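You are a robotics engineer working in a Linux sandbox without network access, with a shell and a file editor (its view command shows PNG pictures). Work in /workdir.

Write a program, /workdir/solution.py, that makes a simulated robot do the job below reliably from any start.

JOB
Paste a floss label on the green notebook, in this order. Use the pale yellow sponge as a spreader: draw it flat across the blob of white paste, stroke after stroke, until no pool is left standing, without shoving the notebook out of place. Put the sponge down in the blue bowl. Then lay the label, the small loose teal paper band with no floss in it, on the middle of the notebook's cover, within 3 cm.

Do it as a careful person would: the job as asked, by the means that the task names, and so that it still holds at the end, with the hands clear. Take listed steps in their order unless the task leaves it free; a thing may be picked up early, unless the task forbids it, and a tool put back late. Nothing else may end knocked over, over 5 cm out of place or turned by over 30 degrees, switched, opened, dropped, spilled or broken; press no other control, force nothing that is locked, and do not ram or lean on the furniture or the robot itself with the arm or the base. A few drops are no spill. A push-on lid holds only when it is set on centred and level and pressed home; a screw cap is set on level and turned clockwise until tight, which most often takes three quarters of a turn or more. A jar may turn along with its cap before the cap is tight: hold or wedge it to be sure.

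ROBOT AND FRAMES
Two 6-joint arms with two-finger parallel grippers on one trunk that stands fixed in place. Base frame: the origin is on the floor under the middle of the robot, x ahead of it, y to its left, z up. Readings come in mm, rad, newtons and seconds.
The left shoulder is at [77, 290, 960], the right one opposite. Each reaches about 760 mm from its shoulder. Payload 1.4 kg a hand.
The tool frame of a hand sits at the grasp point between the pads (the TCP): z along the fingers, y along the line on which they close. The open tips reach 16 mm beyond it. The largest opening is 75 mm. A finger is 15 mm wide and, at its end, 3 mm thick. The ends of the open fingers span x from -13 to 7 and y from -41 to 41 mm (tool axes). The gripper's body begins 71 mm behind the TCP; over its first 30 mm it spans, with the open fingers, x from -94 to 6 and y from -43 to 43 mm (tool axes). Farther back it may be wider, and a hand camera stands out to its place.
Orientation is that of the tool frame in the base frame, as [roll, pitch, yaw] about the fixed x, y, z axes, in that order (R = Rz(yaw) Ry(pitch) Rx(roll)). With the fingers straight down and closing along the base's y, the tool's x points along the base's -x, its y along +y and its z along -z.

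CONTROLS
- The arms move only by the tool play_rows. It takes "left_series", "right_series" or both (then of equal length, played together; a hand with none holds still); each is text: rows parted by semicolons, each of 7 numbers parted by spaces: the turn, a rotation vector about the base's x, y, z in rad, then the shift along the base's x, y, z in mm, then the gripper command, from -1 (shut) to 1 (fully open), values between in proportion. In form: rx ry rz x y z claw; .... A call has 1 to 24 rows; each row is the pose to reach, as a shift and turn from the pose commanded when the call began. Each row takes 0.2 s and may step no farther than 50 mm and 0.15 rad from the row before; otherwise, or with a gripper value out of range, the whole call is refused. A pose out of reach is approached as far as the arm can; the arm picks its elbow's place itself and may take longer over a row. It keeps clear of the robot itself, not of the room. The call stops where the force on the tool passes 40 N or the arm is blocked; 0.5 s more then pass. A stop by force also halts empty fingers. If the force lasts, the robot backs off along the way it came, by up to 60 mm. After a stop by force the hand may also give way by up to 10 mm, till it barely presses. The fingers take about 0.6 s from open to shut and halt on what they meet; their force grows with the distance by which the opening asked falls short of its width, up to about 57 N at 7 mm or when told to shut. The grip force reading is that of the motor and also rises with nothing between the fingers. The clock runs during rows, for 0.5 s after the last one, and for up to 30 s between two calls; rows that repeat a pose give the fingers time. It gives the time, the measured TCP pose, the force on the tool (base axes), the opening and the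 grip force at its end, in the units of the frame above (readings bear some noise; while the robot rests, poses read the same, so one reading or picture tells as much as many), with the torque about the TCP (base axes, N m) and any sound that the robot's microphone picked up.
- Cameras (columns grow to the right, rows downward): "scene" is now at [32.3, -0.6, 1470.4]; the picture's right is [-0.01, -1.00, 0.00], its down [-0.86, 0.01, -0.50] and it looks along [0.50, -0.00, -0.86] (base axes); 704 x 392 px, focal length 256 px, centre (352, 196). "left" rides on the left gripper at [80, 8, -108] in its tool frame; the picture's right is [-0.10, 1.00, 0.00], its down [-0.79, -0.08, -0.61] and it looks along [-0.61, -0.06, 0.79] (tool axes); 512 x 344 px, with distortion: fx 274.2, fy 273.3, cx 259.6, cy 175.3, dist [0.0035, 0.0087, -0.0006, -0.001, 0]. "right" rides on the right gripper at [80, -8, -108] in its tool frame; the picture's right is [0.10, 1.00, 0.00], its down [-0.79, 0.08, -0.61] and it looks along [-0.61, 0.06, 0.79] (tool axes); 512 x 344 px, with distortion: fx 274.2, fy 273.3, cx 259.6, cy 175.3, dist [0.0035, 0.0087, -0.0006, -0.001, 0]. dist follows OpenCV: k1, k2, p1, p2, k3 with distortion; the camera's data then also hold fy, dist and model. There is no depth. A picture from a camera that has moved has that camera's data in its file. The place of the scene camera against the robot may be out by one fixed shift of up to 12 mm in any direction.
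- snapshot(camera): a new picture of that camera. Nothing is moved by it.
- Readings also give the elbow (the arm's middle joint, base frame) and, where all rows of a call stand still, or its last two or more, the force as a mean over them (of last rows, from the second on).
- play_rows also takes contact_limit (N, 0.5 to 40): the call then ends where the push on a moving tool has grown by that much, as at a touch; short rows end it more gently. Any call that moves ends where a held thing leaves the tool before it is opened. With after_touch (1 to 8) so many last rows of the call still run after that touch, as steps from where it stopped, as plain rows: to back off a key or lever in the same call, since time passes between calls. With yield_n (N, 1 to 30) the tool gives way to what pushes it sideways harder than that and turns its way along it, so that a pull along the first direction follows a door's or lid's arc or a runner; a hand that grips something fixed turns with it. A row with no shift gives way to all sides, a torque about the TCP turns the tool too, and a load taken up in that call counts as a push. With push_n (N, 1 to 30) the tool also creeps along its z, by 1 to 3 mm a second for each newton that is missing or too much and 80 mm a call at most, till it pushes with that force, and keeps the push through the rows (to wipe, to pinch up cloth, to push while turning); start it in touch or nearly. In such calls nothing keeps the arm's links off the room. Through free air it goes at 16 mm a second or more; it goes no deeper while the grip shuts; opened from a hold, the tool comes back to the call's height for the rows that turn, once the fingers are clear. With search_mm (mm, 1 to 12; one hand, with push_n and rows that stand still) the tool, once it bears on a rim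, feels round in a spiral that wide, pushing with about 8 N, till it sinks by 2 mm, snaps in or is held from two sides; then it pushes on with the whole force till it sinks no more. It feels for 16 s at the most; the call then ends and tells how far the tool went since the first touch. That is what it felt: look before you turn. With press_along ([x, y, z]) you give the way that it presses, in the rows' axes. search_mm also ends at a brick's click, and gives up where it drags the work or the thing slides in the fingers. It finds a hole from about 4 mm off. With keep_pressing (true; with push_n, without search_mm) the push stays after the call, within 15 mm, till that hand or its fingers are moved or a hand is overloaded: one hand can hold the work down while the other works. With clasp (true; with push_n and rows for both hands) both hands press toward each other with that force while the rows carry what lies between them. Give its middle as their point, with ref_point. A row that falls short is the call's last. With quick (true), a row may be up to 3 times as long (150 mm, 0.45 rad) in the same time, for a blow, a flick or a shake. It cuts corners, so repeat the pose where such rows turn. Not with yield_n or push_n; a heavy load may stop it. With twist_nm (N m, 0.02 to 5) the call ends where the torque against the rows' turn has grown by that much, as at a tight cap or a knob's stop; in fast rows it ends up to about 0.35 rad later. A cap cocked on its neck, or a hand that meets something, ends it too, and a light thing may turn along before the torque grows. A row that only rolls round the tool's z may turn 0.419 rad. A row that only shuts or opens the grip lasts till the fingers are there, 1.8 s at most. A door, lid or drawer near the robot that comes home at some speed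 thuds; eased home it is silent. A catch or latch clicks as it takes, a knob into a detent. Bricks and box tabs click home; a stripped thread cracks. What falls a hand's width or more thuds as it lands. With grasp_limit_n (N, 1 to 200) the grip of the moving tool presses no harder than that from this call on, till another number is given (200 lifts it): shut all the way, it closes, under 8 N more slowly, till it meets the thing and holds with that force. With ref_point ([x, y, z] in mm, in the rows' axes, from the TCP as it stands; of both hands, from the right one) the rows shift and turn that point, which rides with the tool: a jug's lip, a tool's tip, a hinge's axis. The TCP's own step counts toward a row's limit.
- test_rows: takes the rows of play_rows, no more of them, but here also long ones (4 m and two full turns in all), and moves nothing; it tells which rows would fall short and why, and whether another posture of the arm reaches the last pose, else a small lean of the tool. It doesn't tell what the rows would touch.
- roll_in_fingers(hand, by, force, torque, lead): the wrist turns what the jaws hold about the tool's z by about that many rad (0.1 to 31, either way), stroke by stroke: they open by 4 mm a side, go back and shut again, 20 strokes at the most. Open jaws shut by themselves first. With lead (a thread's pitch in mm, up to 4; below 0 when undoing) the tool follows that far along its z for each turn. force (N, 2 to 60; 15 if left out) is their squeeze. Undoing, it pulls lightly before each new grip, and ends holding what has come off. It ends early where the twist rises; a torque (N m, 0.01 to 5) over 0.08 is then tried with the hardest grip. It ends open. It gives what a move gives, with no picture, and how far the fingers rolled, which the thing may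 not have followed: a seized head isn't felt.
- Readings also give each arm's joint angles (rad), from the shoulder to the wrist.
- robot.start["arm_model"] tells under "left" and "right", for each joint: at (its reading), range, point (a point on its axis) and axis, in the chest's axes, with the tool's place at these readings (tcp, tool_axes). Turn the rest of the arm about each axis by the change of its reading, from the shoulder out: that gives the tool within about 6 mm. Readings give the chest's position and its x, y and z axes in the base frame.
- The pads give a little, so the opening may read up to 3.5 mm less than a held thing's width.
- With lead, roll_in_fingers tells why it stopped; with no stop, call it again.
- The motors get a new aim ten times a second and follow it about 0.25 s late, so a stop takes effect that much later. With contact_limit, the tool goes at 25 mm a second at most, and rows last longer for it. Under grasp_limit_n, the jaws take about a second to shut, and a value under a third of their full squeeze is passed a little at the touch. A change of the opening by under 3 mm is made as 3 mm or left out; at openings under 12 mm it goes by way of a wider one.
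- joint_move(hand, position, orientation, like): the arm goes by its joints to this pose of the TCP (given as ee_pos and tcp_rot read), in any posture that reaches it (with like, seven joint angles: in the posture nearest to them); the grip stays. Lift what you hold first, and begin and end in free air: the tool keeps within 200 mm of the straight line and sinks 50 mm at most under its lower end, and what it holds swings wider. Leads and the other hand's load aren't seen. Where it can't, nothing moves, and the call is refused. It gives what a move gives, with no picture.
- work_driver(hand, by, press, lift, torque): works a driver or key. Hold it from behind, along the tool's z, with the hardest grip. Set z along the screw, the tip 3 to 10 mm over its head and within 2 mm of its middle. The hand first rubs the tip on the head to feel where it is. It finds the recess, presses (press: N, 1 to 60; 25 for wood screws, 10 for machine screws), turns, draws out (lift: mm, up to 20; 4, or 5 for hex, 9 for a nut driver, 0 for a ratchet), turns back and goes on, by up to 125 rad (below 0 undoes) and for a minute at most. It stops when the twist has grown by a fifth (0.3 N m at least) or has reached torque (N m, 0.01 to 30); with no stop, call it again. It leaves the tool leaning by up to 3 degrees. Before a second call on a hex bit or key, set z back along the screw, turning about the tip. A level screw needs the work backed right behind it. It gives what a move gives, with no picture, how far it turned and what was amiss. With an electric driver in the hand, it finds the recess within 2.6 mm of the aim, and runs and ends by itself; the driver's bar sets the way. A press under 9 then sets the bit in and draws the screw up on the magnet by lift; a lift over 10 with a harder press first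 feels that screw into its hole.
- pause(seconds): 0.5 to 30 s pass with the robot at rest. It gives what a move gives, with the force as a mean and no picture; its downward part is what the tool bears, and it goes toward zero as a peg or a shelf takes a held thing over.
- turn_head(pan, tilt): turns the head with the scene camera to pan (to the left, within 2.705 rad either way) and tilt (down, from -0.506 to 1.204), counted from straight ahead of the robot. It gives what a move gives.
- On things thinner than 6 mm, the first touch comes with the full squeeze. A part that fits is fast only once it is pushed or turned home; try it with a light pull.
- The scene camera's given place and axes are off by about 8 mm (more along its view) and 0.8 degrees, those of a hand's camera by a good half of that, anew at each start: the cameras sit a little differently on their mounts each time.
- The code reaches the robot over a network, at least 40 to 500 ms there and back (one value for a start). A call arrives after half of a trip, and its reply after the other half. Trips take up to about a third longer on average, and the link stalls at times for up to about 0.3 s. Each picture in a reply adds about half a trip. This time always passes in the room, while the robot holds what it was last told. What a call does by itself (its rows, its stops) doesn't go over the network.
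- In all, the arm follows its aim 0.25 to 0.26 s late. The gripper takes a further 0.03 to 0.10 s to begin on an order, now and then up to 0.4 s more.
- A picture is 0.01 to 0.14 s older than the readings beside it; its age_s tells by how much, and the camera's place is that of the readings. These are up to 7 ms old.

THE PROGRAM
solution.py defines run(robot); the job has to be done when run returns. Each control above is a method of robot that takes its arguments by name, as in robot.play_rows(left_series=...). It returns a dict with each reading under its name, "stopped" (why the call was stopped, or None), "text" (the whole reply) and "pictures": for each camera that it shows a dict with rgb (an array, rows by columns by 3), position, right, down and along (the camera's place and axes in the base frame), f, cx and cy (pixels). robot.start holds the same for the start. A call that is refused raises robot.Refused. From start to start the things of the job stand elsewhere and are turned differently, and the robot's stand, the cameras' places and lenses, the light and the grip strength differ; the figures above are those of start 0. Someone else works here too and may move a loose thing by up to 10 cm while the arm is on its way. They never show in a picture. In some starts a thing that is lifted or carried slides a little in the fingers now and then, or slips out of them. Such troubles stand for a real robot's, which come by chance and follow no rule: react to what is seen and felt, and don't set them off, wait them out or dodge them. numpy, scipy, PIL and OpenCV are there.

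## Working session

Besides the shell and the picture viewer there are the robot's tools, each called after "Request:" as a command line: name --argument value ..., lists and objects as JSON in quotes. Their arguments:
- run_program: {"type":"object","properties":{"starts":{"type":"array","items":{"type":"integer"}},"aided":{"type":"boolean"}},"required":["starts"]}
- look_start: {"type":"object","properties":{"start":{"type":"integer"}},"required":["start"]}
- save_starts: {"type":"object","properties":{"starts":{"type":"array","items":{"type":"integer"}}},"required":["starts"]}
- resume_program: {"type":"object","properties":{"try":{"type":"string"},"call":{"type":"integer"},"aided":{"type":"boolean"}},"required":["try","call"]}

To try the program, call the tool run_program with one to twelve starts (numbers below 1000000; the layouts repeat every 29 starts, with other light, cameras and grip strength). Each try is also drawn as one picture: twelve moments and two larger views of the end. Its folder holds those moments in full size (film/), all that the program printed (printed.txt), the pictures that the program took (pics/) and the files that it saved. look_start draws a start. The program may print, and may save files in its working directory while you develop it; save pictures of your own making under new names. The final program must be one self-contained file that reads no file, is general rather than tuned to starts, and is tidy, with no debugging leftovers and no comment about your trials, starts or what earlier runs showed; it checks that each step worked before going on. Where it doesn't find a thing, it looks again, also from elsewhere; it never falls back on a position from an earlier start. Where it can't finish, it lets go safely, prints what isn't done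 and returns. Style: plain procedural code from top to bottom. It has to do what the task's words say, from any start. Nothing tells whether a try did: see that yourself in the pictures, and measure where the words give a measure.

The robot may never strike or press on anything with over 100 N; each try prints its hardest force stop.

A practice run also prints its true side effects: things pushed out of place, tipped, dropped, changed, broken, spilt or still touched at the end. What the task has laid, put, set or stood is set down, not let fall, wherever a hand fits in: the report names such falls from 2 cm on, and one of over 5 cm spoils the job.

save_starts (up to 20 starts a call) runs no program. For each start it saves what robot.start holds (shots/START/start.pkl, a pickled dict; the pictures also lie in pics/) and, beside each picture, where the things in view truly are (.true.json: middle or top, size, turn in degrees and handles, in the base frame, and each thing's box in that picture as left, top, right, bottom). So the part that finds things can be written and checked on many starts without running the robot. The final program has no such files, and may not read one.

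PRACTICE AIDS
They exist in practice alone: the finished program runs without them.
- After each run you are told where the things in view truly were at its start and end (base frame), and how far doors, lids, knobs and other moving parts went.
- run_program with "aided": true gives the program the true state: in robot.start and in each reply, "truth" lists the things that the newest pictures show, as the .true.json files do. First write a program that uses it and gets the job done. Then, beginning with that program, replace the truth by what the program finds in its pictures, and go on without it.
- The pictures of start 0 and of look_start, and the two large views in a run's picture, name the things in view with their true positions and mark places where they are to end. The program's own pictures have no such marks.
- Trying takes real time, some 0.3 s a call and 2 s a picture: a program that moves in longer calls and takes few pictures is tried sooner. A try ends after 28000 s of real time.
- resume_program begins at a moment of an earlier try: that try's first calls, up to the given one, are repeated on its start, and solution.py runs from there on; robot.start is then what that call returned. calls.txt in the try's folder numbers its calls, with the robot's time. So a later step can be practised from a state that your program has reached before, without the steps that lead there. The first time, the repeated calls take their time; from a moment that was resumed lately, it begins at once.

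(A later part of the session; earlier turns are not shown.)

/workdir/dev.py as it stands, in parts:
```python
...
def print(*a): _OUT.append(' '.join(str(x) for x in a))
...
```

View /tmp/b.png

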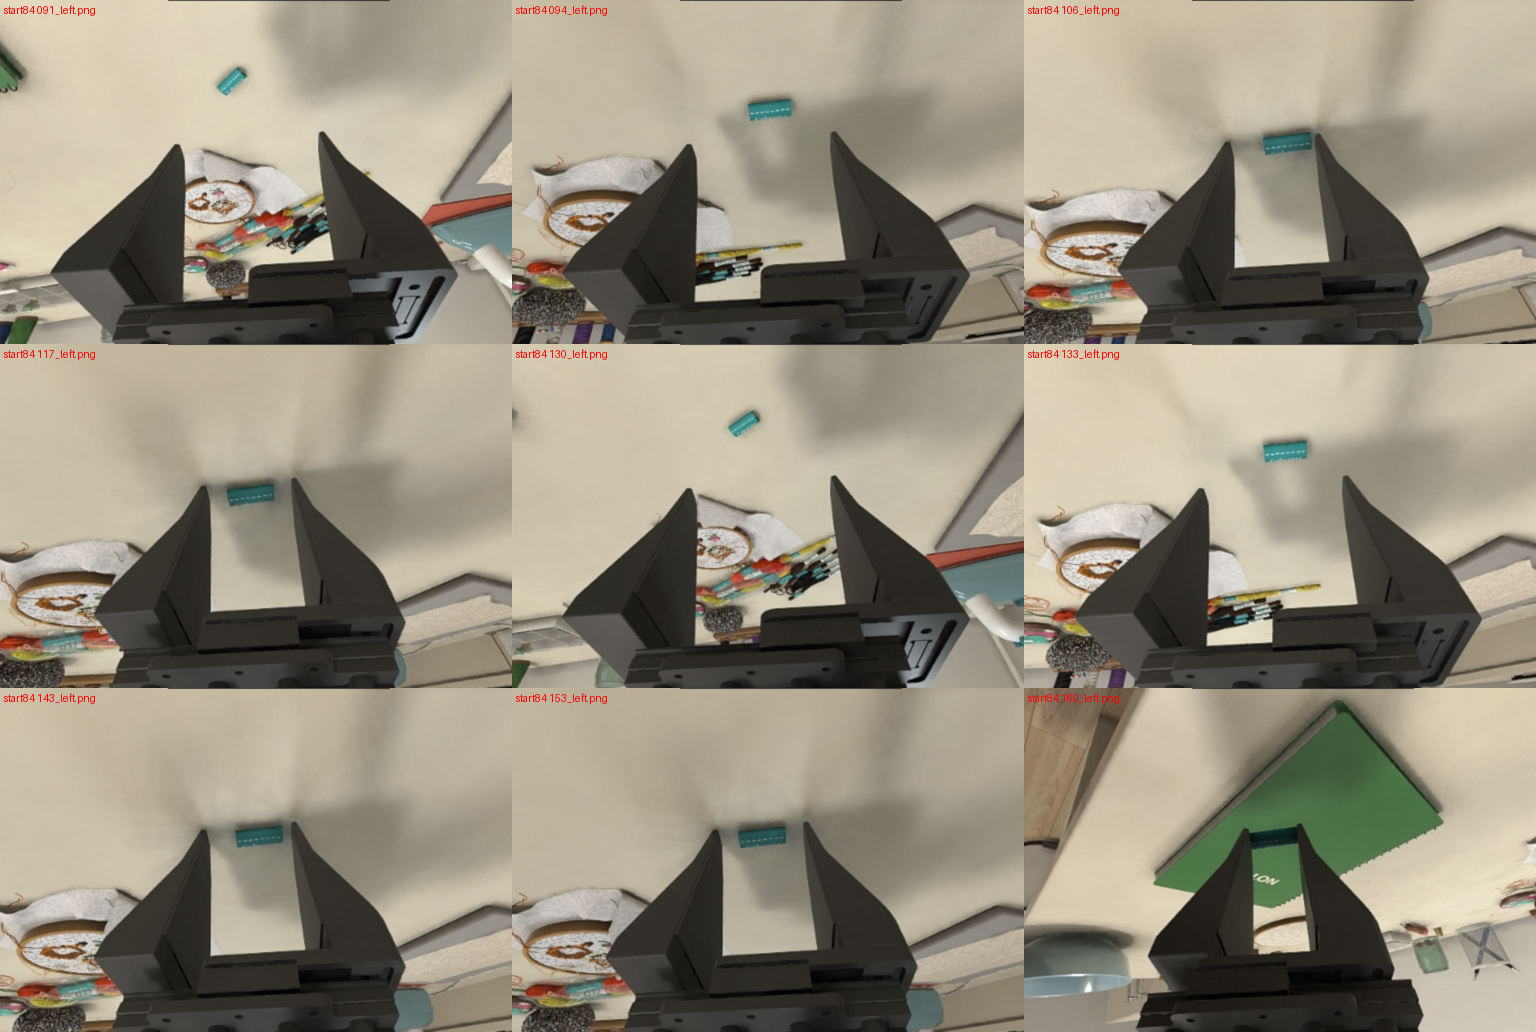

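View /tmp/c.png

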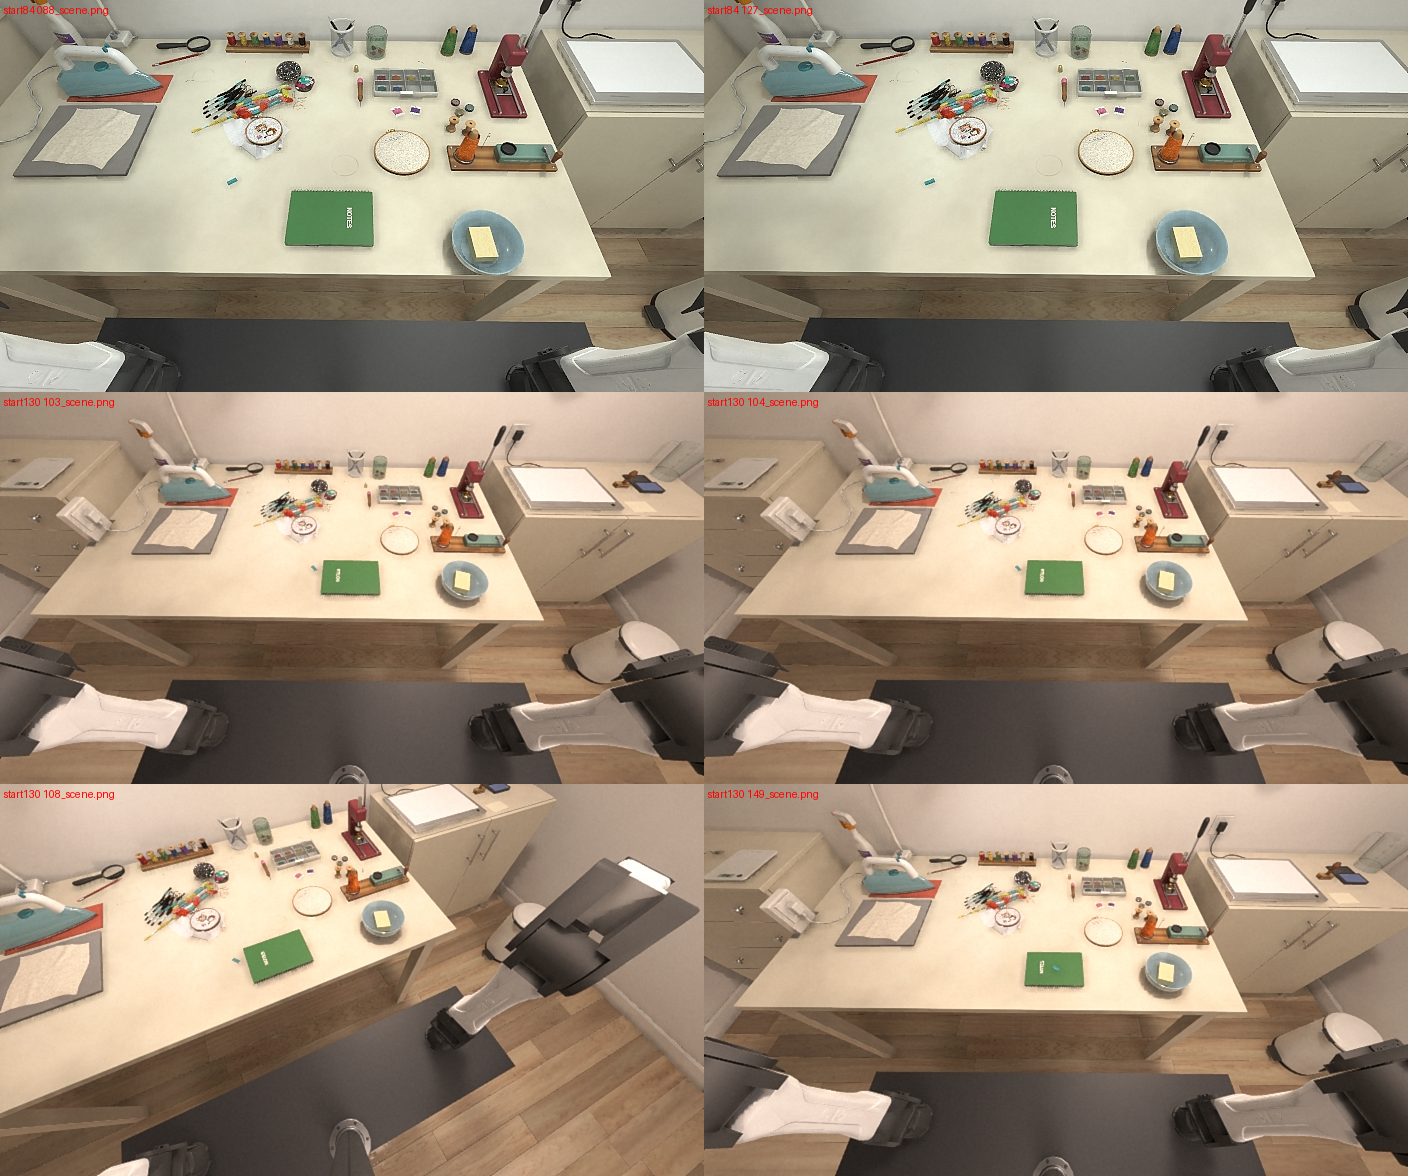

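```bash
cd /workdir && for s in 86 115 144 81 88 84 133 78 89 90 123 130; do echo "$s: $(ls runs/026_start$s/pics | grep png | tail -n +4 | sed -E 's/.*_(.).*/\1/' | tr -d '\n')  $(cmp runs/026_start$s/solution.py solution.py && echo same-program)  $(cat runs/026_start$s/printed.txt | cut -c1-30)"; done; python3 -c "import ast;ast.parse(open('solution.py').read());print('parses')"; grep -nE "open\(|pickle|truth|imwrite|\.save" solution.py
```

```text
86: srrrrrrrrrrrrssllllls  same-program  Done: the paste is spread, the
115: srrrrrrrrrrsslllllls  same-program  Done: the paste is spread, the
144: srrrrrrrrrrsslllls  same-program  Done: the paste is spread, the
81: srrrrrrrrsslllls  same-program  Done: the paste is spread, the
88: srrrrrrrrsslllls  same-program  Done: the paste is spread, the
84: srrrrrrrrssllllsllllls  same-program  Done: the paste is spread, the
133: srrrrrrrrrrsslllls  same-program  Done: the paste is spread, the
78: srrrrrrrrrrsslllls  same-program  Done: the paste is spread, the
89: srrrrrrrrrrsslllllls  same-program  Done: the paste is spread, the
90: srrrrrrrrrrssllllls  same-program  Done: the paste is spread, the
123: srrrrrrrrrrsslllls  same-program  Done: the paste is spread, the
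130: srrrrrrrrrrsssslllls  same-program  Done: the paste is spread, the
parses
```

```bash
cd /workdir && python3 - <<'E'
from PIL import Image, ImageDraw
import numpy as np, glob
def tile(f,size=(384,258)):
    im=Image.open(f).convert('RGB').resize(size); ImageDraw.Draw(im).text((4,4),f.split('/')[1][4:]+' '+f.split('/')[-1],fill=(255,0,0)); return np.array(im)
rows=[]
for s in (86,90):
    T=[tile(f) for f in sorted(glob.glob('runs/026_start%d/pics/*_right.png'%s))[1:13]]
    T+=[T[0]*0]*(12-len(T))
    rows+=[np.hstack(T[i:i+4]) for i in (0,4,8)]
Image.fromarray(np.vstack(rows)).save('/tmp/b.png')
E
```

```text
(no output)
```

View /tmp/b.png

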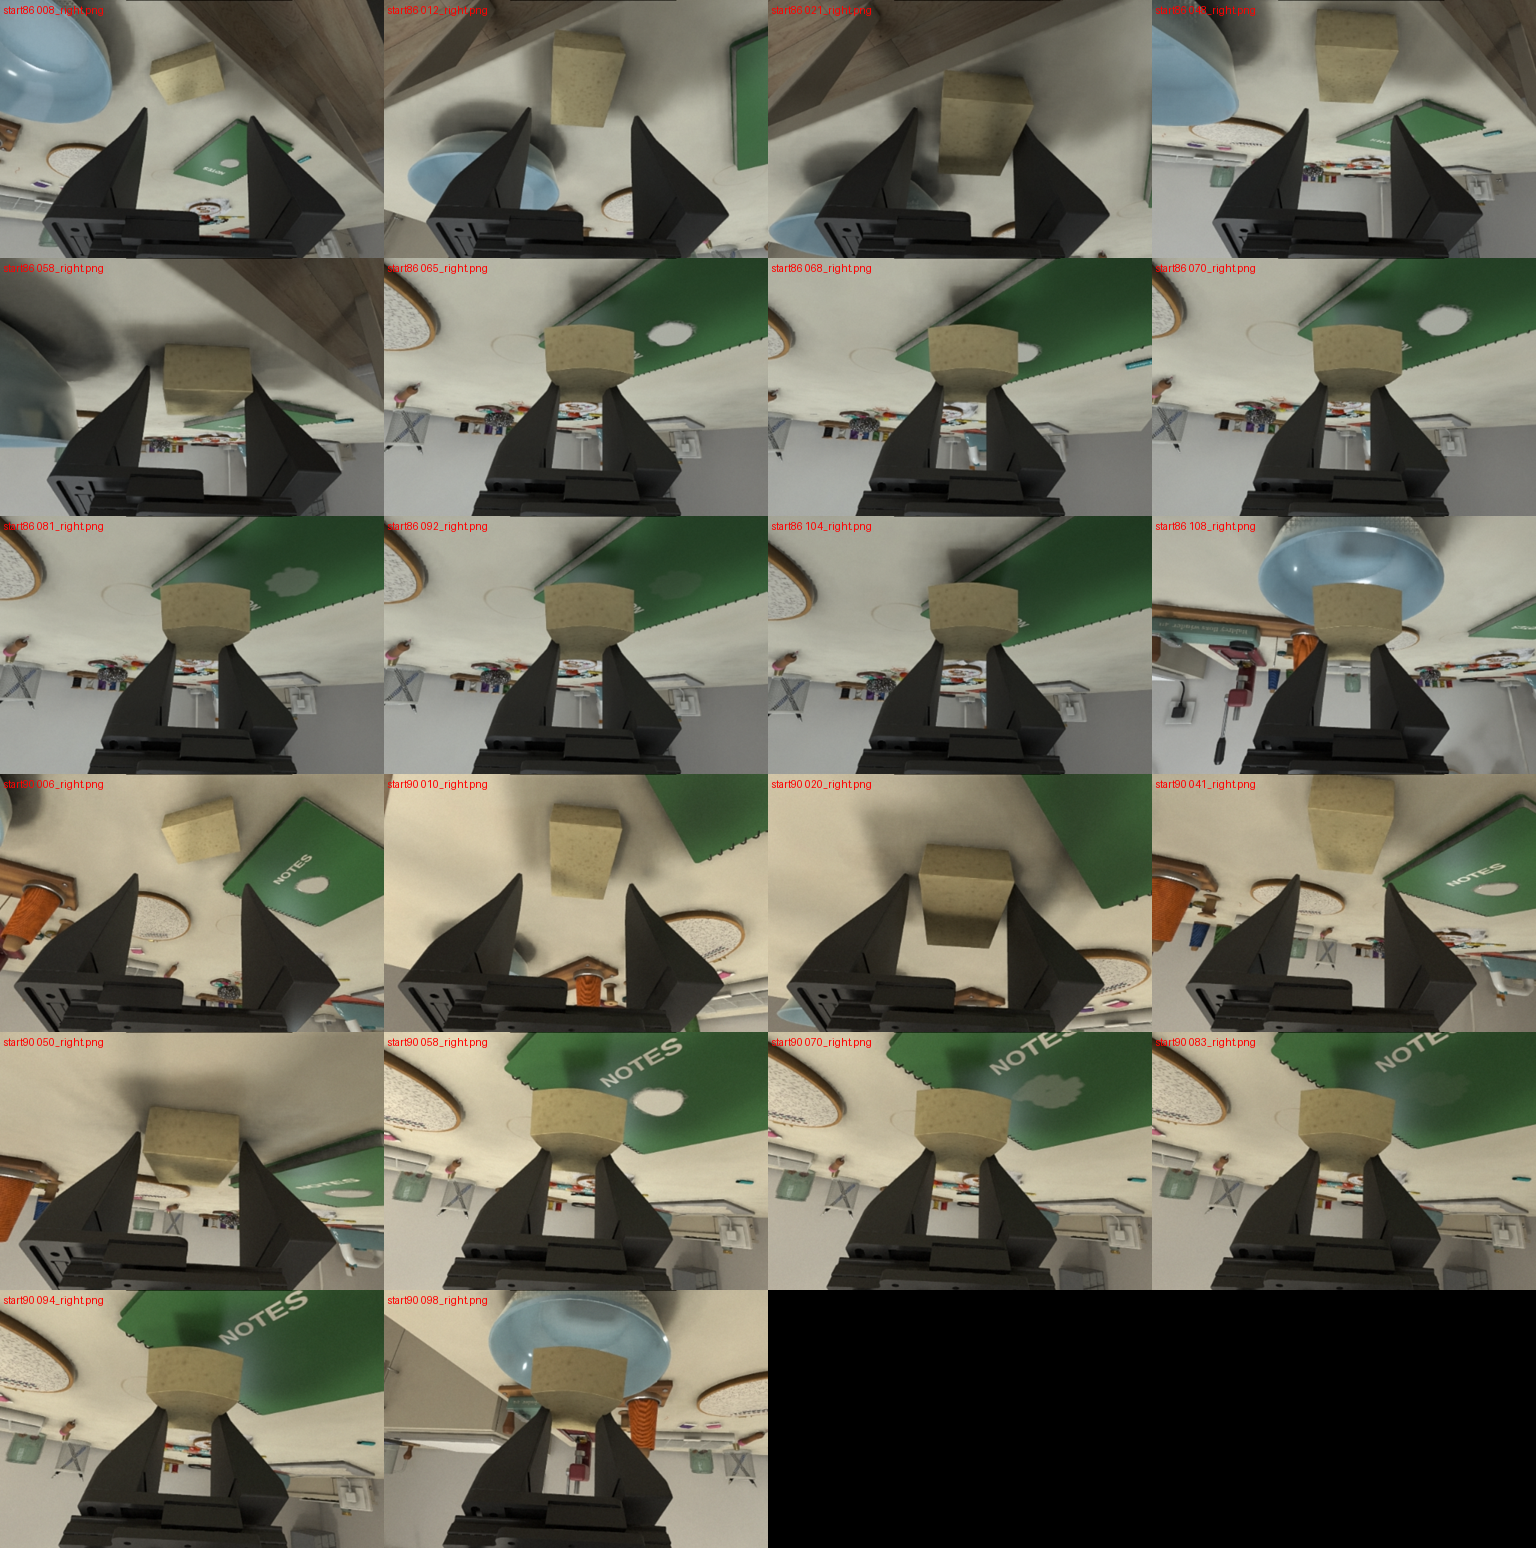

